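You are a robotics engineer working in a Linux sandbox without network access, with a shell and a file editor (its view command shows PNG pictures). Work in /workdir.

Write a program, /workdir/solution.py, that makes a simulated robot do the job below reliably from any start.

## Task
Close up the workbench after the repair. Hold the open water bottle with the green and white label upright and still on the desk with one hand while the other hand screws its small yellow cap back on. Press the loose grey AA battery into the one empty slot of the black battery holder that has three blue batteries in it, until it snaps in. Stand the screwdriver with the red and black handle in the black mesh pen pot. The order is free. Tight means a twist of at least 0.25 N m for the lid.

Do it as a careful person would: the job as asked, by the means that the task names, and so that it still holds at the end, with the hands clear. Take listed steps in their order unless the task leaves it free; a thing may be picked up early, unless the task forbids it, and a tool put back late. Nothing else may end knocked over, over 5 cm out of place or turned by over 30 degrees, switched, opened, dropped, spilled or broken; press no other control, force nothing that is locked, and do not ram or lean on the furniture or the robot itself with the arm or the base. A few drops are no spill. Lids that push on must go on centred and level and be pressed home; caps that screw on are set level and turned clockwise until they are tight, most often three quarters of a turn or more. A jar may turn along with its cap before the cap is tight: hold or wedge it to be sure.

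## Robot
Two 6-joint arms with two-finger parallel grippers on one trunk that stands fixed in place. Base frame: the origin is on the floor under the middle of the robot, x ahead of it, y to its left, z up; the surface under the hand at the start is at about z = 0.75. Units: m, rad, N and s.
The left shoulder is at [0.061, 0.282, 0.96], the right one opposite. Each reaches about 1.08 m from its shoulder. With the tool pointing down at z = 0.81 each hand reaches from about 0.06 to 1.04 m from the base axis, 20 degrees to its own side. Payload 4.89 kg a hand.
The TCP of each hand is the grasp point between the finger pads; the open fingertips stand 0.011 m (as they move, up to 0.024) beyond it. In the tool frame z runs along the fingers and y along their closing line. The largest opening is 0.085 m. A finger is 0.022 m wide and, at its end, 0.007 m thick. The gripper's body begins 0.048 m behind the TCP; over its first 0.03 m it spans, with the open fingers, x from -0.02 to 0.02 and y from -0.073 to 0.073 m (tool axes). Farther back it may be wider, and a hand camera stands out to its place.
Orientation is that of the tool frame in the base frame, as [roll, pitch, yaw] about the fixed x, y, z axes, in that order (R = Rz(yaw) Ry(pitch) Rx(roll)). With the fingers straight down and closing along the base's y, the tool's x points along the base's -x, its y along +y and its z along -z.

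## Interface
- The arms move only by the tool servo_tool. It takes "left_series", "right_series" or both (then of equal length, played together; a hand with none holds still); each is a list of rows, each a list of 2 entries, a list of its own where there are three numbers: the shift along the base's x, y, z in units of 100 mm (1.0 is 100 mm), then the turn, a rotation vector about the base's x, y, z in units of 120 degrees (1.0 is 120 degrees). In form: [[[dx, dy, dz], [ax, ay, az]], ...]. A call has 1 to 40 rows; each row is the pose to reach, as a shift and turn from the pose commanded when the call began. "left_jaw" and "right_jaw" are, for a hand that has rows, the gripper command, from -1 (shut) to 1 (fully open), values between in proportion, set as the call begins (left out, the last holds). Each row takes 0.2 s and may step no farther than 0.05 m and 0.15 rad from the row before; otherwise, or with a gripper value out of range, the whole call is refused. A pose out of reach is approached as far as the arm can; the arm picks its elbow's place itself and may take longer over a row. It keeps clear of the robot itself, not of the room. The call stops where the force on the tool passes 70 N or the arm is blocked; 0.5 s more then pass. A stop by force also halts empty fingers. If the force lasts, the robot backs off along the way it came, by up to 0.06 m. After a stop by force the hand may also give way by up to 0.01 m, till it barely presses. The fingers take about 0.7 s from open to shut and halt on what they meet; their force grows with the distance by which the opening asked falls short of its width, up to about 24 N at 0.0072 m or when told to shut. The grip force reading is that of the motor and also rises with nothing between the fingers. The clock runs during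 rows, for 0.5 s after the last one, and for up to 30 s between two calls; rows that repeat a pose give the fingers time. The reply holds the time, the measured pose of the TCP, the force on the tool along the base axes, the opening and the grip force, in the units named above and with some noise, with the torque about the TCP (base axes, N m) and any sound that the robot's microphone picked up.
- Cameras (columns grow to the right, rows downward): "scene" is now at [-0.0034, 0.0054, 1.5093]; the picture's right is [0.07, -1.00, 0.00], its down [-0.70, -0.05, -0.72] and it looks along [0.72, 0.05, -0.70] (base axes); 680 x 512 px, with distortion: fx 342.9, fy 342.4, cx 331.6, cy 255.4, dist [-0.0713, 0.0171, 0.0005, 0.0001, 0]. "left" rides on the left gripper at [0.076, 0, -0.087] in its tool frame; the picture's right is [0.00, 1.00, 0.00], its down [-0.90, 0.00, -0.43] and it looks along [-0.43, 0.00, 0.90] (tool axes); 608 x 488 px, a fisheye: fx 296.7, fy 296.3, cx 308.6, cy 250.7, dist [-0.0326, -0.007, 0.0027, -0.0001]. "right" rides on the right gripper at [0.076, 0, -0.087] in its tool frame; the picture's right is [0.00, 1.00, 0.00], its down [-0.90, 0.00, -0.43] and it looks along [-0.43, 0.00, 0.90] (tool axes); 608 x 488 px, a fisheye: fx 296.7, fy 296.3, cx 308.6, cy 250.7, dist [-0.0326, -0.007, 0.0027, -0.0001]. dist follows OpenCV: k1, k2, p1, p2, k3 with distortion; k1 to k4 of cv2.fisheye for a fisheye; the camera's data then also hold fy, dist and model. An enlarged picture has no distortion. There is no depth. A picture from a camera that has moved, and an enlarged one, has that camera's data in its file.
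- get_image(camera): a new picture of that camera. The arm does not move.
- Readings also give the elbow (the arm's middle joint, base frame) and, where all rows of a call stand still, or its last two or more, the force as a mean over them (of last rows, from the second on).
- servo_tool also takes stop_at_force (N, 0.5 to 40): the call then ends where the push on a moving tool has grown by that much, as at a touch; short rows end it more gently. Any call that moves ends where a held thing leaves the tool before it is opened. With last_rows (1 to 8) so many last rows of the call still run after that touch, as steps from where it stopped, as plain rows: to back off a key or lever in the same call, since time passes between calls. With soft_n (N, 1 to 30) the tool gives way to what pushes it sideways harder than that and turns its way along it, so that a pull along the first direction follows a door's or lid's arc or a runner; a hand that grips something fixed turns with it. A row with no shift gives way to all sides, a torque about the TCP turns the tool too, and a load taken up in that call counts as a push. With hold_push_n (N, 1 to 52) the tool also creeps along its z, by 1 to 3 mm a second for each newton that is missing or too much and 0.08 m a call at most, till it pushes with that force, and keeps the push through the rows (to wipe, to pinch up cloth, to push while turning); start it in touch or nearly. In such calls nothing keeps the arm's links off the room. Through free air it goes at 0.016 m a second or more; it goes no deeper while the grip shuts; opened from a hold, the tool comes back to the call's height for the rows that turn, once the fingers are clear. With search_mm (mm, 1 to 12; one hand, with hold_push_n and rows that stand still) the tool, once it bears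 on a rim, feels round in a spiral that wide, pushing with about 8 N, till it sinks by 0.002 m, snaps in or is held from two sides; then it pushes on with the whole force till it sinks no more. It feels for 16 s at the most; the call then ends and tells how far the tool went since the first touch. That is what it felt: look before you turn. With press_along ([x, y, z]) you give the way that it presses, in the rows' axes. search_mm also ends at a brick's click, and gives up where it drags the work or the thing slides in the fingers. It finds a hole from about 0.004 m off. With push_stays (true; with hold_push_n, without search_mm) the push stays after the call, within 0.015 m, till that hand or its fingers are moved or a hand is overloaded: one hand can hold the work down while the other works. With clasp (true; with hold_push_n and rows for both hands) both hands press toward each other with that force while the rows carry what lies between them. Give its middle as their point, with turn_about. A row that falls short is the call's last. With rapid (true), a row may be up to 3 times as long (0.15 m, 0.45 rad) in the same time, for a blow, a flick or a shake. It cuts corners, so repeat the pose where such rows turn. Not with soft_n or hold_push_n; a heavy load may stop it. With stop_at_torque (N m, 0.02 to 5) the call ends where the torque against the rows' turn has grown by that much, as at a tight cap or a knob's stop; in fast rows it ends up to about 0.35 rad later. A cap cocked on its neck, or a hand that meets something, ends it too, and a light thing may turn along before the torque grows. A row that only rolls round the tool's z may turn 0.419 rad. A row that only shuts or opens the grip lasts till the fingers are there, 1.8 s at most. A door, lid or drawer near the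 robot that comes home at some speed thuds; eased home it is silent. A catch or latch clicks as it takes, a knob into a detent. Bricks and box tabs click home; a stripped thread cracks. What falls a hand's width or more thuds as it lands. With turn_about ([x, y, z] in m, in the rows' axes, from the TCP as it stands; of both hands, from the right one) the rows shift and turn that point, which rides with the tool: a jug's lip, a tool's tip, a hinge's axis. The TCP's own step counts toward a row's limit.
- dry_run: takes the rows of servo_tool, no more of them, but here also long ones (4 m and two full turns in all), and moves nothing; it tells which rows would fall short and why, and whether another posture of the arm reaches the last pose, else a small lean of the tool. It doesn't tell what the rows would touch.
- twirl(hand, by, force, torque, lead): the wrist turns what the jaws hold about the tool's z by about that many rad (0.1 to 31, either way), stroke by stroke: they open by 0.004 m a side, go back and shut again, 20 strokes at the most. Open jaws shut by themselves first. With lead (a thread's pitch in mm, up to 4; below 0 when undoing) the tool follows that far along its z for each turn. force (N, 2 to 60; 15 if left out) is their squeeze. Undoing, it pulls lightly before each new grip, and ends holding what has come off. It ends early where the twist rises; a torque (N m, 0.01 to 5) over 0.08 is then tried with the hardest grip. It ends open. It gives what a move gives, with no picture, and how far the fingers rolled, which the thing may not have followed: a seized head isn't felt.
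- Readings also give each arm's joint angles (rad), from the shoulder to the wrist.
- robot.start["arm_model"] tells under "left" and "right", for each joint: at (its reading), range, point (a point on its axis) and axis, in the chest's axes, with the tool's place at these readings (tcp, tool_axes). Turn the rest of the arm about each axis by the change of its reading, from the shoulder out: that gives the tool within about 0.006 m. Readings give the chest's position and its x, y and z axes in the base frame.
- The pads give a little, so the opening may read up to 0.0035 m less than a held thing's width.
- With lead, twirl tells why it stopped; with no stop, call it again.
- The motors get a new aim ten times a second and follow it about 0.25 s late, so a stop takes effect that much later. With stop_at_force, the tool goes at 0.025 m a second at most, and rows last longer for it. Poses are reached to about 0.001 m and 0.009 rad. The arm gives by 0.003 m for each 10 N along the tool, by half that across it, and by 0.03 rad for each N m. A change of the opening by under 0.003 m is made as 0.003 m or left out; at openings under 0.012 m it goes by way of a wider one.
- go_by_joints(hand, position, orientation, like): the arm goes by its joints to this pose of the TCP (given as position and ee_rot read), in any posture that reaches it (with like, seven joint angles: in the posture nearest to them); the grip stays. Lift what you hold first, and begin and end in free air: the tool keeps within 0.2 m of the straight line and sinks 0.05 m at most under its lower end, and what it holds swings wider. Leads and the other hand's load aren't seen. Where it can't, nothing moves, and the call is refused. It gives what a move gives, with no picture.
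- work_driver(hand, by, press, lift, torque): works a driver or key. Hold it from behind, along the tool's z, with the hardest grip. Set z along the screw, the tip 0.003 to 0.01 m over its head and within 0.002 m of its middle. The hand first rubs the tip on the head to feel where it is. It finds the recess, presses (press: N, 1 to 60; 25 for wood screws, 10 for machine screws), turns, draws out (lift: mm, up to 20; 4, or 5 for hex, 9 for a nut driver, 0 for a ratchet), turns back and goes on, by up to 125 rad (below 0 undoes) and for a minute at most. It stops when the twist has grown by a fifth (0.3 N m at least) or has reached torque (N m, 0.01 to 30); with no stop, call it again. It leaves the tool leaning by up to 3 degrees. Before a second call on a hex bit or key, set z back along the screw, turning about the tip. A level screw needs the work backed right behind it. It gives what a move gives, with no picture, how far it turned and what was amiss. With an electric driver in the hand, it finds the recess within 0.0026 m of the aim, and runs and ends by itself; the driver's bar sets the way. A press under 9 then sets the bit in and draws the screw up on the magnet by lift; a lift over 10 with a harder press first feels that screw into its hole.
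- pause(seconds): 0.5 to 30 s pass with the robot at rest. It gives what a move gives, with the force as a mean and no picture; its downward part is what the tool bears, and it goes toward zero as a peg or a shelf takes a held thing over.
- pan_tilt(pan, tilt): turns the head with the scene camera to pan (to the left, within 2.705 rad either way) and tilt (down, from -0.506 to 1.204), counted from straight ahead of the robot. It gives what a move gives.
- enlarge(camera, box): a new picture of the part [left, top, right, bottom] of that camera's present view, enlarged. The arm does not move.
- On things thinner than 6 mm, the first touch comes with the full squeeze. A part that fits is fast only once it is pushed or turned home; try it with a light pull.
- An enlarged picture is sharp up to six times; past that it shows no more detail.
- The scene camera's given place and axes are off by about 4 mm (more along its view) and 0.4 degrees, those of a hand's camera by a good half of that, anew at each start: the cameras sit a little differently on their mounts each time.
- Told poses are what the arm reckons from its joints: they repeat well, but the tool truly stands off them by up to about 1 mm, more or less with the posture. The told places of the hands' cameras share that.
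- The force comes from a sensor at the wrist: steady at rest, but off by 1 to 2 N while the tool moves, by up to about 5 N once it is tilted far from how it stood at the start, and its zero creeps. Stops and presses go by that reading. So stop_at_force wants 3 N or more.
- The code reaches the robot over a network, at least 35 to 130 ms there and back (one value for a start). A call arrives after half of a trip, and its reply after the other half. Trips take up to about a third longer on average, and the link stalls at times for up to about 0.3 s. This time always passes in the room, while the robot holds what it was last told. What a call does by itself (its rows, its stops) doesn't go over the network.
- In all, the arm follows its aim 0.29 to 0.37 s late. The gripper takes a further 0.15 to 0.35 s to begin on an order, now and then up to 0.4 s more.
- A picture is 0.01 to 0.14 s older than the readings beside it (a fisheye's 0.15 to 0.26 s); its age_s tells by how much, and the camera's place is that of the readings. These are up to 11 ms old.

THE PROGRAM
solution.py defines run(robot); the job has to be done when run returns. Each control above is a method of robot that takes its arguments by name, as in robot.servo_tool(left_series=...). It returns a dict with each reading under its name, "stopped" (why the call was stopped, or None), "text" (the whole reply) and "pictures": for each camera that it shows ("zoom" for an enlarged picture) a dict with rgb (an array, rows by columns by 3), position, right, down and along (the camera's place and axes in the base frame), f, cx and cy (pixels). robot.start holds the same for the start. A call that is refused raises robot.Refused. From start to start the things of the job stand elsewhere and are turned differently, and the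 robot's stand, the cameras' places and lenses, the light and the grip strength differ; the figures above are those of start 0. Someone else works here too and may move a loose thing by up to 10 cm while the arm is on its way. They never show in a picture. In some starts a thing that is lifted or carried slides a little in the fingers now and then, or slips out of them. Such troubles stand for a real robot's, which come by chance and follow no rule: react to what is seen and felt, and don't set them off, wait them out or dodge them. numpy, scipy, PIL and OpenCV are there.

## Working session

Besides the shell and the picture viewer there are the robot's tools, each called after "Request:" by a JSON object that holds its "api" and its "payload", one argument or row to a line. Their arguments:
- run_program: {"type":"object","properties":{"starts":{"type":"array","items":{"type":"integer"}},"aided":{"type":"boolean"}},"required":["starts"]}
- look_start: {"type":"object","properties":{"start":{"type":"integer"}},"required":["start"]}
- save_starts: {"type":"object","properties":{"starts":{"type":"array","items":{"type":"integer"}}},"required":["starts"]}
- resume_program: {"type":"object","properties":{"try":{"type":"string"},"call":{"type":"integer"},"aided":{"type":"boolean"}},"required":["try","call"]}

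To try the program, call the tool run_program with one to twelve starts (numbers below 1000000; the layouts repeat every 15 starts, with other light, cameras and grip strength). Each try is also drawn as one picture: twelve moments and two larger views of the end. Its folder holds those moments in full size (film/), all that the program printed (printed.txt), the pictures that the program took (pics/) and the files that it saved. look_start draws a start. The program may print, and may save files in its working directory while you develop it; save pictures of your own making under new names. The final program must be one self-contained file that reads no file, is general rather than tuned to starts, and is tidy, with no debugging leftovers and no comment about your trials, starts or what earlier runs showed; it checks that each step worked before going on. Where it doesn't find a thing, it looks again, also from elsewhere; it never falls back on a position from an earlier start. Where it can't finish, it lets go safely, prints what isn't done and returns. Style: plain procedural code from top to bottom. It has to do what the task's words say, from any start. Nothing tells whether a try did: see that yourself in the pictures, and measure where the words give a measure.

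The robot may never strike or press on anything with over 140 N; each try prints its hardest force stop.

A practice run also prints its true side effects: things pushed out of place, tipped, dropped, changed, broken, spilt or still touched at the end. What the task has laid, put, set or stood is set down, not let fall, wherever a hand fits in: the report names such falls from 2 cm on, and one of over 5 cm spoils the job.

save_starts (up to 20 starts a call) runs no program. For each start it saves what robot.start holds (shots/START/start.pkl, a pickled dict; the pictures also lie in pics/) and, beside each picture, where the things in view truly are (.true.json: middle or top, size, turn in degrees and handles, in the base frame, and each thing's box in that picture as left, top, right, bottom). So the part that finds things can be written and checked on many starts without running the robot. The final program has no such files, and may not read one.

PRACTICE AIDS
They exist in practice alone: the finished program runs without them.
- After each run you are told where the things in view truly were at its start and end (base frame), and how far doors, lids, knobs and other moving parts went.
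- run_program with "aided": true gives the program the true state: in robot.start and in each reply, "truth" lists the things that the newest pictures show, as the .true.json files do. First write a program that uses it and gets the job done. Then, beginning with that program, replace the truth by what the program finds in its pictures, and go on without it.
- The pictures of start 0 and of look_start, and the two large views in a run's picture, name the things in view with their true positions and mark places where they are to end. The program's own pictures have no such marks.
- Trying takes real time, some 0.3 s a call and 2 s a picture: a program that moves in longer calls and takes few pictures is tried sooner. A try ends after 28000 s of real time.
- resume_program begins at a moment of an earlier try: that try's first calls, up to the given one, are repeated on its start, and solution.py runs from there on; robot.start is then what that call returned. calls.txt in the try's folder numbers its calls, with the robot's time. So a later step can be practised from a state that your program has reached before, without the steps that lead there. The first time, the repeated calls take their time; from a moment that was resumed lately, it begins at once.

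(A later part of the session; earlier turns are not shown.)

```bash
cd /workdir && wc -l dev/*.py && cat dev/p1_base.py
```

```text
  103 dev/lib0.py
   14 dev/mont.py
  324 dev/p1_base.py
   60 dev/p2_cam.py
  103 dev/p3_aided.py
  404 dev/p4_jobs.py
   19 dev/t_ik.py
   25 dev/t_plan.py
 1052 total
"""Close up the workbench: cap the bottle, fit the battery, stand the screwdriver in the pot."""

import cv2
import numpy as np
from scipy.optimize import least_squares
from scipy.spatial.transform import Rotation

# ---------------------------------------------------------------- sizes (m) and state

HANDS = ("left", "right")
SIDE = {"left": 1.0, "right": -1.0}
OTHER = {"left": "right", "right": "left"}
UP = np.array([0.0, 0.0, 1.0])
FULL_OPENING = 0.085
JOINT_LOW = np.array([-2.967, -1.658, 0.035, -1.152, 0.0, -3.054])
JOINT_HIGH = np.array([2.967, 1.955, 2.862, 4.765, 2.967, 3.054])

BOTTLE_RADIUS, BOTTLE_HEIGHT = 0.032, 0.213
CAP_RADIUS, CAP_HEIGHT = 0.016, 0.013
CELL_RADIUS, CELL_LENGTH = 0.0072, 0.050
HOLDER_HEIGHT, SLOT_PITCH = 0.020, 0.0149
POT_RADIUS, POT_HEIGHT = 0.040, 0.098
DRIVER_LENGTH, HANDLE_RADIUS = 0.144, 0.0095
CLUTTER_HEIGHT = 0.21

state = {}   # the robot, its latest reading, the desk's height and the cameras' corrections
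things = {}  # where each thing of the job was last seen: its middle "at" and, if long, its "axis"


def require(condition, complaint):
    if not condition:
        raise RuntimeError(complaint)


# ---------------------------------------------------------------- geometry


def vec(*values):
    return np.array(values, float)


def unit(v):
    return v / np.linalg.norm(v)


def heading(angle):
    return vec(np.cos(angle), np.sin(angle), 0.0)


def bearing(v):
    return np.arctan2(v[1], v[0])


def level_distance(a, b):
    return np.linalg.norm((a - b)[:2])


def at_height(point, height):
    """The point over or under the given one that lies this high above the desk."""
    return vec(point[0], point[1], state["desk"] + height)


def turn(axis, angle):
    return Rotation.from_rotvec(axis * angle).as_matrix()


def tool_frame(camera_side, lean=0.0):
    """Fingers down with the camera toward a bearing; a positive lean lifts the camera's side."""
    x = heading(camera_side) * np.cos(lean) + UP * np.sin(lean)
    z = heading(camera_side) * np.sin(lean) - UP * np.cos(lean)
    return np.column_stack([x, np.cross(z, x), z])


def finger_reach(opening):
    """How far the fingertips stand beyond the TCP; the linkage pushes them out as it shuts."""
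    return 0.024 - 0.92 * (0.057 - np.sqrt(0.057 ** 2 - (opening / 2 - 0.005) ** 2))


# ---------------------------------------------------------------- the arms and their clearance


def arm_posture(hand, p, frame):
    """The six joint angles and the corners of the arm at a pose, or None out of reach."""
    s, along = SIDE[hand], frame[:, 2]
    shoulder = vec(0.06, 0.42 * s, 0.96)
    wrist = p - 0.242 * along
    spread = level_distance(wrist, shoulder)
    if spread < 0.14:
        return None
    swing = bearing(wrist - shoulder) + s * np.arcsin(0.134 / spread)
    ahead, across = heading(swing), heading(swing + np.pi / 2)
    pitch = np.arctan2(-along @ ahead, -along[2])
    link = ahead * np.cos(pitch) - UP * np.sin(pitch)
    fore = wrist - 0.1 * link + 0.134 * s * across
    out, rise = (fore - shoulder) @ ahead, fore[2] - shoulder[2]
    fold = (out ** 2 + rise ** 2 - 0.425 ** 2 - 0.392 ** 2) / (2 * 0.425 * 0.392)
    if abs(fold) > 1:
        return None
    bend = np.arccos(fold)
    lift = np.arctan2(out, rise) - np.arctan2(0.392 * np.sin(bend), 0.425 + 0.392 * np.cos(bend))
    joints = vec(-s * swing, lift, bend, lift + bend - pitch,
                 np.arccos(np.clip(-s * along @ across, -1, 1)),
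                 np.arctan2(-s * link @ frame[:, 1], -link @ frame[:, 0]))
    elbow = shoulder + 0.425 * (ahead * np.sin(lift) + UP * np.cos(lift))
    inward = -0.135 * s * across
    return joints, [shoulder, shoulder + inward, elbow + inward, elbow, fore, fore + inward, wrist]


def frame_of(hand, joints):
    """The tool's orientation at these joint angles."""
    s = SIDE[hand]
    return (turn(UP, -s * joints[0]) @ turn(vec(0, 1, 0), joints[1] + joints[2] - joints[3])
            @ turn(vec(s, 0, 0), joints[4] - np.pi / 2) @ turn(UP, s * joints[5]) @ tool_frame(np.pi))


def hand_balls(p, frame, opening):
    """The fingers (first four rows), gripper, camera and wrist as rows of x, y, z and radius."""
    half = opening / 2
    balls = [[x, s * (half + 0.003), finger_reach(opening) - 0.007, 0.007]
             for s in (1, -1) for x in (0.005, -0.005)]
    for s in (1, -1):
        balls += [[0, s * (half + 0.008), -0.008, 0.014], [0, s * (half + 0.014), -0.030, 0.020],
                  [0, s * (0.036 + 0.4 * half), -0.052, 0.020], [0, s * (0.046 + 0.2 * half), -0.070, 0.020],
                  [0, s * 0.018, -0.078, 0.030]]
    balls += [[0, 0, z, 0.041] for z in np.arange(-0.105, -0.27, -0.026)]
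    balls += [[0.082, 0, -0.101, 0.026], [0.055, 0, -0.120, 0.016]]
    balls = np.array(balls, float)
    balls[:, :3] = p + balls[:, :3] @ frame.T
    return balls


def arm_balls(corners):
    """The links between the corners as rows of x, y, z and radius, from the shoulder out."""
    links = zip(corners, corners[1:], (0.06, 0.052, 0.057, 0.041, 0.043, 0.043), (3, 10, 3, 11, 4, 3))
    return np.vstack([np.c_[np.linspace(a, b, count), np.full(count, radius)] for a, b, radius, count in links])


def body_balls(hand, p, frame, opening):
    return np.vstack([hand_balls(p, frame, opening), arm_balls(arm_posture(hand, p, frame)[1])])


def posts(ignore):
    """The loose things on the desk as upright cylinders: rows of x, y, radius and height."""
    shapes = {"bottle": [(0, 0.033, 0.15), (0, 0.027, 0.175), (0, 0.019, 0.219)],
              "pot": [(0, 0.042, 0.10)], "cap": [(0, 0.017, 0.014)],
              "battery": [(along, 0.009, 0.015) for along in (-0.018, -0.006, 0.006, 0.018)],
              "screwdriver": [(along, 0.012, 0.02) for along in np.linspace(-0.063, 0.063, 8)]}
    rows = []
    for name, thing in things.items():
        if name in shapes and name not in ignore:
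            for along, radius, height in shapes[name]:
                middle = thing["at"] + along * thing.get("axis", UP)
                rows.append([middle[0], middle[1], radius, height + thing.get("sticks_out", 0.0)])
    return np.array(rows).reshape(-1, 4)


def gap_to_posts(balls, cylinders):
    out = np.linalg.norm(balls[:, None, :2] - cylinders[:, :2], axis=2) - cylinders[:, 2]
    over = balls[:, None, 2] - state["desk"] - cylinders[:, 3]
    gaps = np.hypot(np.maximum(out, 0), np.maximum(over, 0)) + np.minimum(np.maximum(out, over), 0)
    return np.min(gaps - balls[:, 3:], initial=1.0)


def gap_between(balls, others):
    return np.min(np.linalg.norm(balls[:, None, :3] - others[:, :3], axis=2) - balls[:, 3:] - others[:, 3])


def surroundings(hand, ignore=(), clutter=True):
    """What a hand has to keep clear of: the loose things, the clutter behind them, the other arm."""
    other = OTHER[hand]
    return {"posts": posts(ignore), "back": state["back"] if clutter else np.inf,
            "other": body_balls(other, *pose(other), reading(other, "opening"))}


def clearance(hand, p, frame, opening, around, load=()):
    """The least room (m) that the arm has at a pose; closeness to a joint's limit counts as little room."""
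    posture = arm_posture(hand, p, frame)
    if posture is None:
        return -1.0
    joints, corners = posture
    gripper, arm = hand_balls(p, frame, opening), arm_balls(corners)
    carried = np.array([[*(p + frame @ ball[:3]), ball[3]] for ball in load]).reshape(-1, 4)
    outer = np.vstack([gripper, arm[16:], carried])
    over_desk = outer[:, 2] - state["desk"]
    before, above = around["back"] - outer[:, 0], over_desk - CLUTTER_HEIGHT
    to_clutter = np.hypot(np.maximum(before, 0), np.maximum(above, 0)) + np.minimum(np.maximum(before, above), 0)
    stand = np.maximum(outer[:, 0] - 0.18, over_desk - 0.06)
    pedestal = np.array([[*corners[0][:2], 0.065, corners[0][2] + 0.06 - state["desk"]]])
    return min(0.25 * np.min(np.minimum(joints - JOINT_LOW, JOINT_HIGH - joints) - [0, 0, 0.03, 0.03, 0.2, 0.03]),
               gap_to_posts(outer, around["posts"]),
               np.min(to_clutter - outer[:, 3]),
               np.min(stand - outer[:, 3]),
               np.min(gripper[14:, 2] - gripper[14:, 3]) - state["desk"],
               np.min(arm[:, 2] - arm[:, 3]) - state["desk"],
               gap_to_posts(np.vstack([gripper, arm[24:]]), pedestal),
               gap_between(np.vstack([gripper, arm[28:]]), arm[:10]),
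               gap_between(gripper[:14], arm[16:27]),
               gap_between(gripper[-2:], arm[16:27]),
               gap_between(np.vstack([gripper, arm]), around["other"]))


# ---------------------------------------------------------------- moving


def command(name, **arguments):
    reply = getattr(state["robot"], name)(**arguments)
    if "left_position" in reply:
        state["reading"] = reply
    return reply


def reading(hand, name):
    return np.array(state["reading"][hand + "_" + name], float)


def pose(hand):
    return reading(hand, "position"), Rotation.from_euler("xyz", reading(hand, "ee_rot")).as_matrix()


def play(hand, poses, **options):
    """Send poses as rows, in as many calls as it takes; the last reply tells of a stop."""
    for first in range(0, len(poses), 28):
        p0, frame0 = pose(hand)
        rows = [[((p - p0) / 0.1).tolist(),
                 (Rotation.from_matrix(frame @ frame0.T).as_rotvec() / np.radians(120)).tolist()]
                for p, frame in poses[first:first + 28]]
        reply = command("servo_tool", **{hand + "_series": rows}, **options)
        if reply["stopped"]:
            break
    return reply


def straight(start, end, step):
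    """Poses along the line between two poses, the end included."""
    spin = Rotation.from_matrix(end[1] @ start[1].T).as_rotvec()
    count = int(max(np.linalg.norm(end[0] - start[0]) / step, np.linalg.norm(spin) / 0.08)) + 1
    return [(start[0] + (end[0] - start[0]) * k / count, turn(spin, k / count) @ start[1])
            for k in range(1, count + 1)]


def sweep(hand, start, end, step):
    """Like straight, but the tool turns the way round that its joints allow."""
    postures = arm_posture(hand, *start), arm_posture(hand, *end)
    if None in postures:
        return None
    first, change = postures[0][0], postures[1][0] - postures[0][0]
    spin = abs(change[0]) + abs(change[1] + change[2] - change[3]) + abs(change[4]) + abs(change[5])
    count = int(max(np.linalg.norm(end[0] - start[0]) / step, spin / 0.1)) + 1
    return [(start[0] + (end[0] - start[0]) * k / count, frame_of(hand, first + change * k / count))
            for k in range(1, count + 1)]


def move(hand, p, frame=None, step=0.02):
    """Go straight to a pose, and fail if something stops the arm."""
    end = (p, pose(hand)[1] if frame is None else frame)
    reply = play(hand, straight(pose(hand), end, step) + [end])
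    require(not reply["stopped"], f"the {hand} hand was stopped: {reply['stopped']}")


def settle(hand, p, frame):
    """Go straight to a pose and trim away what the arm falls short of it."""
    for _ in range(3):
        move(hand, p, frame, step=0.012)
        here, facing = pose(hand)
        if np.linalg.norm(here - p) < 0.0006 and Rotation.from_matrix(facing @ frame.T).magnitude() < 0.008:
            break


def feel_towards(hand, p, force=4.0, step=0.002, frame=None):
    """Creep toward a point; True if the hand touched something on the way."""
    end = (p, pose(hand)[1] if frame is None else frame)
    return bool(play(hand, straight(pose(hand), end, step), stop_at_force=force)["stopped"])


def hold_still(hand, rows=3, **options):
    return command("servo_tool", **{hand + "_series": [[[0, 0, 0], [0, 0, 0]]] * rows}, **options)


def set_jaw(hand, opening):
    """Ask for an opening; gives the one that the fingers reach."""
    hold_still(hand, 2, **{hand + "_jaw": float(np.clip(2 * opening / FULL_OPENING - 1, -1, 1))})
    return float(reading(hand, "opening"))


def home_pose(hand):
    return vec(0.46, 0.36 * SIDE[hand], state["desk"] + 0.40), tool_frame(np.pi)


def route(hand, start, end, opening, around, load=(), step=0.03):
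    """The lowest way between two poses that leaves enough room: its least room and its poses."""
    ends = [clearance(hand, *place, opening, around, load) for place in (start, end)]
    wanted = min(0.025, min(ends) - 0.003)
    best = (-np.inf, None)
    for by_home in (False, True):
        for height in (-np.inf, 0.10, 0.16, 0.22, 0.28, 0.34, 0.40):
            raised = [(vec(p[0], p[1], max(p[2], state["desk"] + height)), frame) for p, frame in (start, end)]
            stops = [start, raised[0]] + [home_pose(hand)] * by_home + [raised[1], end]
            legs = [sweep(hand, a, b, step) for a, b in zip(stops, stops[1:]) if b[0] is not a[0]]
            if None in legs:
                continue
            poses = [place for leg in legs for place in leg]
            postures = [arm_posture(hand, *place) for place in [start] + poses]
            if None in postures or np.abs(np.diff([joints for joints, _ in postures], axis=0)).max() > 0.6:
                continue
            room = min(clearance(hand, *place, opening, around, load) for place in poses)
            if room >= wanted:
                return max(room, 0.0), poses
            if room > best[0]:
                best = (room, poses)
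    return best


def travel(hand, p, frame, ignore=(), clutter=True, load=(), step=0.03):
    """Go to a pose round or over whatever stands in the way."""
    room, poses = route(hand, pose(hand), (p, frame), float(reading(hand, "opening")),
                        surroundings(hand, ignore, clutter), load, step)
    require(room >= 0, f"the {hand} hand has no clear way")
    reply = play(hand, poses + poses[-1:])
    require(not reply["stopped"], f"the {hand} hand was stopped: {reply['stopped']}")
    require(np.linalg.norm(pose(hand)[0] - p) < 0.01, f"the {hand} hand fell short")


def go_home(hand):
    travel(hand, *home_pose(hand))
```

```bash
cd /workdir && cat dev/p2_cam.py dev/p3_aided.py
```

```text
# ---------------------------------------------------------------- cameras

LENS_PLACE = vec(0.076, 0.0, -0.087)
LENS_AXES = np.array([[0.0, 1.0, 0.0], [-0.9022, 0.0, -0.4311], [-0.4311, 0.0, 0.9022]]).T


def view_of(picture, camera):
    """An enlarged picture with its camera's place and axes, corrected for the mount."""
    mount = state["mount"][camera]
    axes = np.column_stack([picture["right"], picture["down"], picture["along"]])
    return {"rgb": np.asarray(picture["rgb"]), "camera": camera,
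            "eye": np.array(picture["position"]) + axes @ mount[:3], "axes": axes @ turn(mount[3:], 1.0),
            "f": vec(picture["f"], picture.get("fy", picture["f"])), "centre": vec(picture["cx"], picture["cy"])}


def project(view, points):
    local = (points - view["eye"]) @ view["axes"]
    return local[..., :2] / np.maximum(local[..., 2:], 1e-3) * view["f"] + view["centre"]


def rays(view, pixels):
    flat = (pixels - view["centre"]) / view["f"]
    return np.concatenate([flat, np.ones_like(flat[..., :1])], axis=-1) @ view["axes"].T


def on_level(view, pixels, z):
    """Where the rays through these pixels meet a level plane."""
    way = rays(view, pixels)
    return view["eye"] + way * (z - view["eye"][2]) / np.minimum(way[..., 2:], -1e-3)


def enlarged(camera, middle, half):
    height, width = state["robot"].start["pictures"][camera]["rgb"].shape[:2]
    half = int(np.clip(half, 30, height / 2 - 1))
    u, v = int(np.clip(middle[0], half, width - half)), int(np.clip(middle[1], half, height - half))
    reply = command("enlarge", camera=camera, box=[u - half, v - half, u + half, v + half])
    return view_of(reply["pictures"]["zoom"], camera)


def hand_view(hand, point, radius):
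    """An enlarged picture, from where the hand is, of a ball round a point."""
    p, frame = pose(hand)
    lens = state["robot"].start["pictures"][hand]
    local = (frame.T @ (point - p) - LENS_PLACE) @ LENS_AXES
    off_axis = np.arctan2(np.linalg.norm(local[:2]), local[2])
    middle = vec(lens["cx"], lens["cy"]) + lens["f"] * off_axis * unit(local[:2] + 1e-9)
    return enlarged(hand, middle, lens["f"] * np.arctan(radius / np.linalg.norm(local)))


def head_view(point, radius):
    """Turn the head to a point and take an enlarged picture of a ball round it."""
    lens = state["robot"].start["pictures"]["scene"]
    way = point - np.array(lens["position"])
    dip = np.arctan2(-way[2], np.linalg.norm(way[:2]))
    tilt = min(dip, 1.2)
    command("pan_tilt", pan=float(bearing(way)), tilt=float(tilt))
    middle = vec(lens["cx"], lens["cy"] + lens["f"] * np.tan(dip - tilt))
    return enlarged("scene", middle, lens["f"] * radius / np.linalg.norm(way))

import pickle
LOG = []
import builtins
def print(*a):
    with open('dev.txt', 'a') as f:
        builtins.print(*a, file=f)
    if str(a[0]).startswith('TROUBLE'):
        builtins.print(*a)
_command = command
def command(name, **arguments):
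    reply = _command(name, **arguments)
    if 'truth' in reply and reply.get('pictures'):
        state['truth'] = reply['truth']
    if 'left_position' in reply:
        notes = [l for l in reply['text'].split('\n') if not l.startswith(('left', 'right', 'chest', 'head', 'time_s'))]
        if notes or reply['stopped']:
            print('   t=%.1f' % reply['time_s'], name, [n[:110] for n in notes])
    return reply

NAMES = {'bottle': 'water bottle', 'cap': 'lid', 'pot': 'pen pot', 'screwdriver': 'cross-head screwdriver', 'battery': 'AA battery', 'holder': "spare holder's second slot"}
def true_of(name, near=None):
    ts = [t for t in state['truth'] if t['name'] == NAMES[name]]
    if near is not None:
        ts.sort(key=lambda t: np.linalg.norm(np.array(t['centre']) - near))
    return {k: v for k, v in ts[0].items() if k in ('name', 'centre', 'yaw', 'tilt')} if ts else None

def as_thing(name, t):
    thing = {'at': np.array(t['centre'], float)}
    if name in ('battery', 'holder'):
        thing['axis'] = heading(np.radians(t['yaw']))
    if name == 'screwdriver':
        thing['axis'] = -heading(np.radians(t['yaw']))
    return thing

def keep(tag, view):
    LOG.append(dict(tag=tag, view={k: v for k, v in view.items() if k != 'rgb'}, truth=state['truth'], poses={h: pose(h) for h in HANDS}, opening={h: float(reading(h, 'opening')) for h in HANDS}, time=state['reading']['time_s'], n=len(LOG)))
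    cv2.imwrite('v%03d_%s.png' % (len(LOG) - 1, tag), view['rgb'][:, :, ::-1])
    pickle.dump(LOG, open('log.pkl', 'wb'))

FIXED = {'target box': (0.783, -0.12), "spare holder's second slot": (0.922, 0.373), 'adapter cord': (0.655, 0.234), 'opened glue stick pack': (0.775, 0.349)}
def survey():
    for spot in ((0.42, -0.30), (0.42, 0.15), (0.80, 0.30)):
        keep('survey', head_view(at_height(spot, 0.03), 0.30))
    if 'offset' not in state:
        t = [t for t in state['robot'].start['truth'] if t['name'] in FIXED][0]
        off = state['offset'] = np.round((np.array(t['centre'][:2]) - FIXED[t['name']]) * 20) / 20
        state['back'] = 0.66 + off[0]
        things['battery'] = {'at': vec(0.57 + off[0], 0.23 + off[1], 0.757), 'axis': vec(0, -1, 0)}
        things['cap'] = {'at': vec(0.51 + off[0], -0.01 + off[1], 0.7565)}
        things['holder'] = {'at': vec(0.9217 + off[0], 0.3727 + off[1], 0.76), 'axis': heading(np.radians(122))}
        print('offset', off)
    for name in ('bottle', 'pot', 'screwdriver'):
        if name in things or 'surveyed' not in state:
            things[name] = as_thing(name, true_of(name))
    state['surveyed'] = True

def calibrate(hand):
    spot = vec(state['back'] - 0.08, 0.22 * SIDE[hand], state['desk'])
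    for side, lean in ((180, 0), (110, 0), (250, 0), (180, -22), (180, 15)):
        frame = tool_frame(np.radians(side), np.radians(lean))
        look = frame @ LENS_AXES[:, 2]
        eye = spot - look * 0.36 / -look[2]
        travel(hand, eye - frame @ LENS_PLACE, frame)
        keep('cal_' + hand, hand_view(hand, spot - look * 0 + frame[:, 0] * 0.06, 0.17))

def sight(hand, name, wide=False):
    if name in ('cap', 'battery', 'holder'):
        command('get_image', camera=hand)
    if wide:
        keep('wide_' + name, hand_view(hand, things[name]['at'], 0.16))
    t = true_of(name, things[name]['at'])
    if t is not None and np.linalg.norm(np.array(t['centre']) - things[name]['at']) < 0.15 and wide:
        if np.linalg.norm(np.array(t['centre']) - things[name]['at']) > 0.004:
            print('MOVED', name, things[name]['at'], t)
        things[name] = as_thing(name, t)
    at = at_height(things[name]['at'], 0.2) if name == 'bottle' else things[name]['at']
    keep('near_' + name, hand_view(hand, at, {'bottle': 0.04, 'cap': 0.04, 'pot': 0.1, 'screwdriver': 0.1, 'battery': 0.045, 'holder': 0.06}[name]))
    t = true_of(name, things[name]['at'])
    if t is None or np.linalg.norm(np.array(t['centre']) - things[name]['at']) > 0.15:
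        print('NOT SEEN', name)
        return False
    if np.linalg.norm(np.array(t['centre']) - things[name]['at']) > 0.004:
        print('MOVED', name, things[name]['at'], t)
    things[name] = as_thing(name, t)
    return True

def search(name):
    for hand in HANDS:
        go_home(hand)
    survey()

def in_hand(hand, name, held):
    p, frame = pose(hand)
    keep('held_' + name, hand_view(hand, p + frame @ held['at'], 0.1 if name == 'screwdriver' else 0.04))
    t = true_of(name, p + frame @ held['at'])
    if t is None or np.linalg.norm(np.array(t['centre']) - p) > 0.1:
        command('get_image', camera=hand)
        t = true_of(name, p + frame @ held['at'])
    now = frame.T @ (np.array(t['centre']) - p)
    axis = frame @ held['axis']
    print('t=%.1f' % state['reading']['time_s'], 'HELD', name, 'expected', np.round(held['at'] * 1000, 1), 'true', np.round(now * 1000, 1), 'tilt', t['tilt'], 'yaw', t['yaw'], 'expected axis elev %.1f yaw %.1f' % (np.degrees(np.arcsin(axis[2])), np.degrees(bearing(axis))), 'opening', reading(hand, 'opening'))
    return held
```

```bash
cd /workdir && cat dev/p4_jobs.py
```

```text
# ---------------------------------------------------------------- taking and putting down

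WIDTH = {"cap": 2 * CAP_RADIUS, "battery": 2 * CELL_RADIUS, "screwdriver": 0.021}


def choose(hand, options, opening, around, load=()):
    """Of options (cost, poses), the one that best trades room against cost: its worth, room and poses."""
    best = (-np.inf, -1.0, None)
    for cost, poses in sorted(options, key=lambda option: option[0]):
        room = 0.03
        for place in poses:
            if room - cost <= best[0]:
                break
            room = min(room, clearance(hand, *place, opening, around, load))
        if room - cost > best[0]:
            best = (room - cost, room, poses)
    return best


def wrist_cost(hand, p, frame):
    """A slight liking for postures with the wrist near the middle of its range."""
    posture = arm_posture(hand, p, frame)
    return 1.0 if posture is None else 0.0005 * abs(posture[0][5]) + 0.002 * abs(np.cos(posture[0][4]))


def look_from_above(hand, name):
    """Bring the hand's camera over a thing and place it exactly."""
    height = {"bottle": 0.30, "pot": 0.27, "holder": 0.12}[name]
    for _ in range(3):
        above = at_height(things[name]["at"], height)
        frames = [tool_frame(side) for side in np.radians(np.arange(0, 360, 20))]
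        options = [(wrist_cost(hand, above, frame), [(above, frame)]) for frame in frames]
        _, room, poses = choose(hand, options, FULL_OPENING, surroundings(hand, clutter=name != "holder"))
        require(room > 0, f"the {hand} hand cannot get over the {name}")
        travel(hand, *poses[0], clutter=name != "holder")
        if not sight(hand, name, wide=True):
            search(name)
        elif level_distance(things[name]["at"], above) < 0.03:
            return
    require(False, f"the {name} was not found from close by")


def grasp_options(hand, name):
    """Ways to take a thing off the desk, each with the poses that lead in."""
    thing = things[name]
    point = thing["at"]
    if name == "cap":
        ways = [(side, lean, 0.0005 * abs(lean)) for side in np.radians(np.arange(0, 360, 15))
                for lean in (0, 10, -10, 20, -20, 30)]
    elif name == "battery":
        ways = [(bearing(sign * thing["axis"]), lean, 0.002 * (sign > 0) + 0.0004 * abs(lean))
                for sign in (-1, 1) for lean in (0, 12, -12, 30, 40, 50, 60)]
    else:
        point = point - 0.050 * thing["axis"]
        ways = [(bearing(thing["axis"]), lean, 0.0004 * abs(40 - lean)) for lean in (50, 40, 30, 15, 0)]
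        ways += [(bearing(-thing["axis"]), lean, 0.0004 * (45 + lean)) for lean in (-25, -15, 0)]
    options = []
    for side, lean, cost in ways:
        for roll in (0.0, 0.2, -0.2) if name == "screwdriver" else (0.0,):
            frame = turn(heading(side), roll) @ tool_frame(side, np.radians(lean))
            corner = 0.011 * abs(frame[2, 0]) + (WIDTH[name] / 2 + 0.014) * abs(frame[2, 1])
            depth = (point[2] - state["desk"] - 0.0025 - corner) / -frame[2, 2]
            p = point + frame[:, 2] * (depth - finger_reach(WIDTH[name]))
            poses = [(p - frame[:, 2] * back, frame) for back in (0.0, 0.04, 0.08)]
            options.append((cost + 0.08 * abs(roll) + wrist_cost(hand, p, frame), poses))
    return options


def plan_grasp(hand, name):
    return choose(hand, grasp_options(hand, name), WIDTH[name] + 0.02, surroundings(hand, ignore=[name]))


def holds(hand, name):
    return abs(reading(hand, "opening") - WIDTH[name]) < 0.005 and reading(hand, "grip_force") > 8


def held_in(p, frame, thing):
    """A thing's middle and axis in the tool's frame, once the fingers have centred it."""
    between = vec(1, 0, 1)
    return {"at": frame.T @ (thing["at"] - p) * between, "axis": unit(frame.T @ thing.get("axis", UP) * between)}


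def pick_up(hand, name):
    """Take a thing off the desk and lift it a little; gives its place and axis in the tool's frame."""
    set_jaw(hand, WIDTH[name] + 0.02)
    for _ in range(5):
        _, room, poses = plan_grasp(hand, name)
        print('plan', name, hand, 'room %.3f' % room, 'tool z', np.round(poses[0][1][:, 2], 2))
        require(room > 0, f"there is no room to take the {name}")
        travel(hand, *poses[-1])
        expected = things[name]["at"]
        if not sight(hand, name, wide=True):
            search(name)
        elif level_distance(things[name]["at"], expected) < 0.01:
            break
    else:
        require(False, f"the {name} was not found from close by")
    p, frame = plan_grasp(hand, name)[2][0]
    settle(hand, p - 0.025 * frame[:, 2], frame)
    require(not feel_towards(hand, p, force=6.0, step=0.005), f"the fingers met something beside the {name}")
    set_jaw(hand, 0.0)
    require(holds(hand, name), f"the fingers missed the {name}")
    p, frame = pose(hand)
    held = held_in(p, frame, things[name])
    move(hand, p + 0.025 * UP, step=0.008)
    require(holds(hand, name), f"the {name} slipped out")
    return held


def load_of(name, held):
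    """A held thing as balls in the tool's frame."""
    half, radius = {"cap": (0.0, 0.018), "battery": (0.018, 0.009), "screwdriver": (0.063, 0.011)}[name]
    return [np.append(held["at"] + along * held["axis"], radius) for along in np.linspace(-half, half, 7)]


def pose_for(held, at, axis, spin):
    """The tool's pose that brings a held thing to a place and axis, turned about that axis by spin."""
    start = tool_frame(np.pi)
    frame = turn(axis, spin) @ Rotation.align_vectors([axis], [start @ held["axis"]])[0].as_matrix() @ start
    return at - frame @ held["at"], frame


def level_pose(held, at, axis):
    """The tool's pose that brings a held battery to a place and axis, its fingers at one height."""
    across = np.cross(UP, axis) * -np.sign(held["axis"][0])
    in_tool = np.column_stack([held["axis"], vec(0, 1, 0), np.cross(held["axis"], vec(0, 1, 0))])
    frame = np.column_stack([axis, -across, np.cross(axis, -across)]) @ in_tool.T
    if frame[2, 2] > 0:
        frame = turn(axis, np.pi) @ frame
    return at - frame @ held["at"], frame


def withdraw(hand, distance):
    p, frame = pose(hand)
    move(hand, p - distance * frame[:, 2], step=0.012)


def move_aside(hand, name, held):
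    """Lay a held thing on the nearest open stretch of desk between it and the other things."""
    p, frame = pose(hand)
    here = p + frame @ held["at"]
    around = surroundings(hand, ignore=[name])
    options = []
    for other in state["first_seen"]:
        for share in np.linspace(0.1, 1.0, 10):
            shift = (other - here) * share * vec(1, 1, 0)
            spot = at_height(here + shift, 0.025)
            options.append((0.02 * np.linalg.norm(shift), [(p + shift, frame), (spot, tool_frame(bearing(frame[:, 0])))]))
    _, room, poses = choose(hand, options, WIDTH[name] + 0.02, around)
    travel(hand, *poses[0], ignore=[name], load=load_of(name, held), step=0.02)
    require(feel_towards(hand, poses[0][0] - 0.04 * UP), "the desk was not felt")
    p, frame = pose(hand)
    things[name]["at"] = p + frame @ held["at"]
    move(hand, p + 0.002 * UP)
    set_jaw(hand, WIDTH[name] + 0.012)
    withdraw(hand, 0.05)


# ---------------------------------------------------------------- the bottle's cap


def hold_options(hand):
    options = []
    for side in np.radians(np.arange(0, 360, 10)):
        for dip in np.radians([14, 21, 28]):
            for camera_up in (False, True):
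                frame = tool_frame(side, np.pi / 2 - dip)
                if not camera_up:
                    frame = frame * vec(-1, -1, 1)
                p = at_height(things["bottle"]["at"], 0.11) - 0.003 * heading(side)
                poses = [(p - back * heading(side), frame) for back in (0.0, 0.04, 0.075)]
                poses.append((poses[-1][0] + 0.12 * UP, frame))
                options.append((wrist_cost(hand, p, frame) + 0.005 * camera_up * dip + 0.005 * dip, poses))
    return options


def plan_hold(hand):
    around = surroundings(hand, ignore=["bottle", "cap"])
    over_neck = at_height(things["bottle"]["at"], BOTTLE_HEIGHT + 0.015)
    capping = [body_balls(OTHER[hand], over_neck, tool_frame(side), 0.04) for side in np.radians(np.arange(0, 360, 45))]
    around["other"] = np.vstack([balls[4:23] for balls in capping] + [capping[0]])
    return choose(hand, hold_options(hand), FULL_OPENING, around)


def hold_bottle(hand):
    set_jaw(hand, FULL_OPENING)
    for _ in range(4):
        _, room, poses = plan_hold(hand)
        print('plan hold', hand, 'room %.3f' % room, 'tool z', np.round(poses[0][1][:, 2], 2), 'x', np.round(poses[0][1][:, 0], 2), np.round(arm_posture(hand, *poses[0])[0], 2))
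        require(room > 0, "there is no room to hold the bottle")
        travel(hand, *poses[2], ignore=["cap"])
        expected = things["bottle"]["at"]
        if not sight(hand, "bottle", wide=True):
            search("bottle")
        elif level_distance(things["bottle"]["at"], expected) < 0.004:
            break
    else:
        require(False, "the bottle was not found from close by")
    p, frame = poses[0]
    require(not feel_towards(hand, p, force=4.0, step=0.005), "the hand met something beside the bottle")
    settle(hand, p, frame)
    set_jaw(hand, 2 * BOTTLE_RADIUS + 0.003)
    opening = set_jaw(hand, 2 * BOTTLE_RADIUS - 0.009)
    print('hold', opening, reading(hand, 'grip_force'))
    require(opening > 2 * BOTTLE_RADIUS - 0.007, "the fingers missed the bottle")


def let_go_of_bottle(hand):
    set_jaw(hand, 2 * BOTTLE_RADIUS + 0.003)
    set_jaw(hand, FULL_OPENING)
    p, frame = pose(hand)
    move(hand, p - 0.075 * heading(bearing(frame[:, 2])), step=0.01)


def cap_bottle():
    look_from_above("right", "bottle")
    go_home("right")
    plans = {hand: plan_hold(hand)[0] for hand in HANDS}
    print('hold plans', plans)
    steady = "left" if plans["left"] > plans["right"] - 0.008 else "right"
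    hand = OTHER[steady]
    held = pick_up(hand, "cap")
    held = in_hand(hand, "cap", held)
    load = load_of("cap", held)
    wait = at_height(things["bottle"]["at"] + vec(0, 0.15 * SIDE[hand], 0), 0.33)
    travel(hand, wait, tool_frame(np.pi), ignore=["cap"], load=load, step=0.02)
    require(holds(hand, "cap"), "the cap slipped out")
    hold_bottle(steady)
    require(holds(hand, "cap"), "the cap slipped out")
    around = surroundings(hand, ignore=["cap", "bottle"])
    options = []
    for spin in np.radians(np.arange(0, 360, 20)):
        poses = [pose_for(held, at_height(things["bottle"]["at"], BOTTLE_HEIGHT + up), UP, spin) for up in (0.0, 0.06)]
        options.append((wrist_cost(hand, *poses[0]), poses))
    _, room, poses = choose(hand, options, WIDTH["cap"], around)
    travel(hand, *poses[1], ignore=["cap"], load=load, step=0.02)
    sight(hand, "bottle")
    held = in_hand(hand, "cap", held)
    require(holds(hand, "cap"), "the cap slipped out")
    frame = poses[0][1]
    neck = at_height(things["bottle"]["at"], BOTTLE_HEIGHT)
    settle(hand, neck + 0.012 * UP - frame @ held["at"], frame)
    held = in_hand(hand, "cap", held)
    touched = feel_towards(hand, neck - 0.008 * UP - frame @ held["at"], step=0.001)
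    print('cap touch', touched, pose(hand)[0] + frame @ held["at"])
    hold_still(hand, 3, hold_push_n=5)
    print('cap pushed', pose(hand)[0] + frame @ held["at"])
    set_jaw(hand, WIDTH["cap"] + 0.012)
    withdraw(hand, 0.05)
    keep('seated', hand_view(hand, neck, 0.04)); print(true_of('cap'))
    keep('seated_head', head_view(neck, 0.1))
    upright = tool_frame(bearing(frame[:, 0]))
    grip = neck + UP * (finger_reach(WIDTH["cap"]) - 0.004)
    settle(hand, grip + 0.02 * UP, upright)
    settle(hand, grip, upright)
    for _ in range(3):
        reply = command("twirl", hand=hand, by=7.0, force=24, torque=0.36, lead=3.0)
        print({k: v for k, v in reply.items() if k not in ('text', 'truth', 'pictures') and not k.startswith(('left', 'right', 'chest'))}, pose(hand)[0])
        if reply["stopped"]:
            break
    rest = reading(hand, "torque"), reading(steady, "torque")
    set_jaw(hand, 0.0)
    p, frame = pose(hand)
    for _ in range(12):
        here, facing = pose(hand)
        play(hand, [(here, turn(UP, -0.008) @ facing)] * 3)
        print('final twist', np.round(reading(hand, "torque") - rest[0], 2), np.round(reading(steady, "torque") - rest[1], 2), np.round(Rotation.from_matrix(pose(hand)[1] @ frame.T).as_rotvec()[2], 3))
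        if reading(hand, "torque")[2] - rest[0][2] > 0.31:
            break
    set_jaw(hand, WIDTH["cap"] + 0.016)
    withdraw(hand, 0.06)
    keep('capped', hand_view(hand, neck, 0.04)); print(true_of('cap'), true_of('bottle'))
    del things["cap"]
    go_home(hand)
    let_go_of_bottle(steady)
    go_home(steady)


# ---------------------------------------------------------------- the battery


def fit_battery():
    hand = "left" if things["holder"]["at"][1] > 0 else "right"
    set_jaw(hand, FULL_OPENING)
    look_from_above(hand, "holder")
    travel(hand, *home_pose(hand), clutter=False)
    held = pick_up(hand, "battery")
    if abs(held["axis"][2]) > 0.3:
        move_aside(hand, "battery", held)
        held = pick_up(hand, "battery")
    held = in_hand(hand, "battery", held)
    load = load_of("battery", held)
    slot = things["holder"]
    p, frame = level_pose(held, at_height(slot["at"], 0.07), slot["axis"])
    p = p - 0.035 * heading(bearing(frame[:, 0]))
    lifted = pose(hand)[0]
    move(hand, vec(lifted[0], lifted[1], p[2]))
    travel(hand, p, frame, ignore=["battery"], clutter=False, load=load, step=0.02)
    require(holds(hand, "battery"), "the battery slipped out")
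    sight(hand, "holder")
    held = in_hand(hand, "battery", held)
    slot = things["holder"]
    p, frame = level_pose(held, at_height(slot["at"], 0.035), slot["axis"])
    settle(hand, p + 0.01 * UP, frame)
    settle(hand, p, frame)
    held = in_hand(hand, "battery", held)
    require(feel_towards(hand, p - 0.022 * UP, step=0.001), "the holder was not felt")
    p = pose(hand)[0]
    print('battery touch', p + frame @ held["at"])
    move(hand, p + 0.001 * UP)
    set_jaw(hand, WIDTH["battery"] + 0.008)
    move(hand, p + 0.06 * UP)
    keep('laid', hand_view(hand, slot["at"], 0.06)); print(true_of('battery', slot["at"]))
    set_jaw(hand, 0.0)
    upright = tool_frame(bearing(frame[:, 0]))
    settle(hand, at_height(slot["at"], 0.032 + finger_reach(0.0)), upright)
    require(feel_towards(hand, at_height(slot["at"], 0.015 + finger_reach(0.0)), step=0.001), "the battery was not felt")
    print('press from', pose(hand)[0][2] - finger_reach(0.0))
    reply = hold_still(hand, 10, hold_push_n=16)
    print('pressed', pose(hand)[0][2] - finger_reach(0.0), reading(hand, 'force'))
    move(hand, at_height(slot["at"], 0.11))
    keep('pressed', hand_view(hand, slot["at"], 0.06)); print(true_of('battery', slot["at"]))
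    del things["battery"]
    travel(hand, *home_pose(hand), clutter=False)


# ---------------------------------------------------------------- the screwdriver


def pot_options(hand, held):
    options = []
    floor = at_height(things["pot"]["at"], 0.004)
    rim = np.array([[floor[0], floor[1], POT_RADIUS, POT_HEIGHT]])
    for side in np.radians(np.arange(0, 360, 45)):
        axis = -(UP * np.cos(0.22) + heading(side) * np.sin(0.22))
        for spin in np.radians(np.arange(0, 360, 20)):
            p, frame = pose_for(held, floor - axis * DRIVER_LENGTH / 2, axis, spin)
            poses = [(p, frame), (p + 0.06 * UP, frame), (p - 0.05 * frame[:, 2], frame), (p + 0.125 * UP, frame)]
            if gap_to_posts(hand_balls(p, frame, 0.045), rim) > 0.004:
                options.append((wrist_cost(hand, p, frame) + 0.01 * (1 + frame[2, 2]), poses))
    return options


def plan_pot(hand, held):
    return choose(hand, pot_options(hand, held), 0.045, surroundings(hand, ignore=["screwdriver", "pot"]))


def screwdriver_worth(hand):
    """How well a hand could both take the screwdriver and stand it in the pot."""
    worth, _, poses = plan_grasp(hand, "screwdriver")
    return min(worth, plan_pot(hand, held_in(*poses[0], things["screwdriver"]))[0])


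def stand_screwdriver():
    hand = "left" if screwdriver_worth("left") > screwdriver_worth("right") + 0.005 else "right"
    look_from_above(hand, "pot")
    held = pick_up(hand, "screwdriver")
    held = in_hand(hand, "screwdriver", held)
    load = load_of("screwdriver", held)
    for _ in range(3):
        _, room, poses = plan_pot(hand, held)
        print('plan pot room %.3f' % room, np.round(poses[0][1][:, 2], 2), np.round(arm_posture(hand, *poses[0])[0], 2))
        travel(hand, *poses[-1], ignore=["screwdriver"], load=load, step=0.02)
        require(holds(hand, "screwdriver"), "the screwdriver slipped out")
        expected = things["pot"]["at"]
        sight(hand, "pot", wide=True)
        if level_distance(expected, things["pot"]["at"]) < 0.004:
            break
    held = in_hand(hand, "screwdriver", held)
    keep('held_head', head_view(pose(hand)[0] - 0.07 * UP, 0.15))
    p, frame = poses[0]
    touched = feel_towards(hand, p - 0.015 * UP, step=0.005)
    print('pot touch', touched, pose(hand)[0] - p)
    held = in_hand(hand, "screwdriver", held)
    set_jaw(hand, WIDTH["screwdriver"] + 0.004)
    set_jaw(hand, WIDTH["screwdriver"] + 0.025)
    withdraw(hand, 0.06)
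    keep('stood', hand_view(hand, at_height(things["pot"]["at"], 0.08), 0.1)); print(true_of('screwdriver'), true_of('pot'))
    del things["screwdriver"]
    things["pot"]["sticks_out"] = 0.05
    go_home(hand)
    keep('stood_head', head_view(at_height(things["pot"]["at"], 0.08), 0.15))


def run(robot):
    state.update(robot=robot, reading=robot.start, desk=0.75, back=0.45,
                 mount={camera: np.zeros(6) for camera in HANDS + ("scene",)})
    for hand in HANDS:
        go_home(hand)
    survey()
    state["first_seen"] = [thing["at"] for name, thing in things.items() if name != "holder"]
    for hand in HANDS:
        calibrate(hand)
        go_home(hand)
    for job in (cap_bottle, fit_battery, stand_screwdriver):
        try:
            job()
        except RuntimeError as trouble:
            print("TROUBLE", trouble, state["reading"]["time_s"])
            command('pause', seconds=3); command('get_image', camera='scene'); command('get_image', camera='left'); command('get_image', camera='right')
            keep('trouble', head_view(at_height((0.45, 0.0), 0.0), 0.4)); print([true_of(n) for n in NAMES])
            return
```

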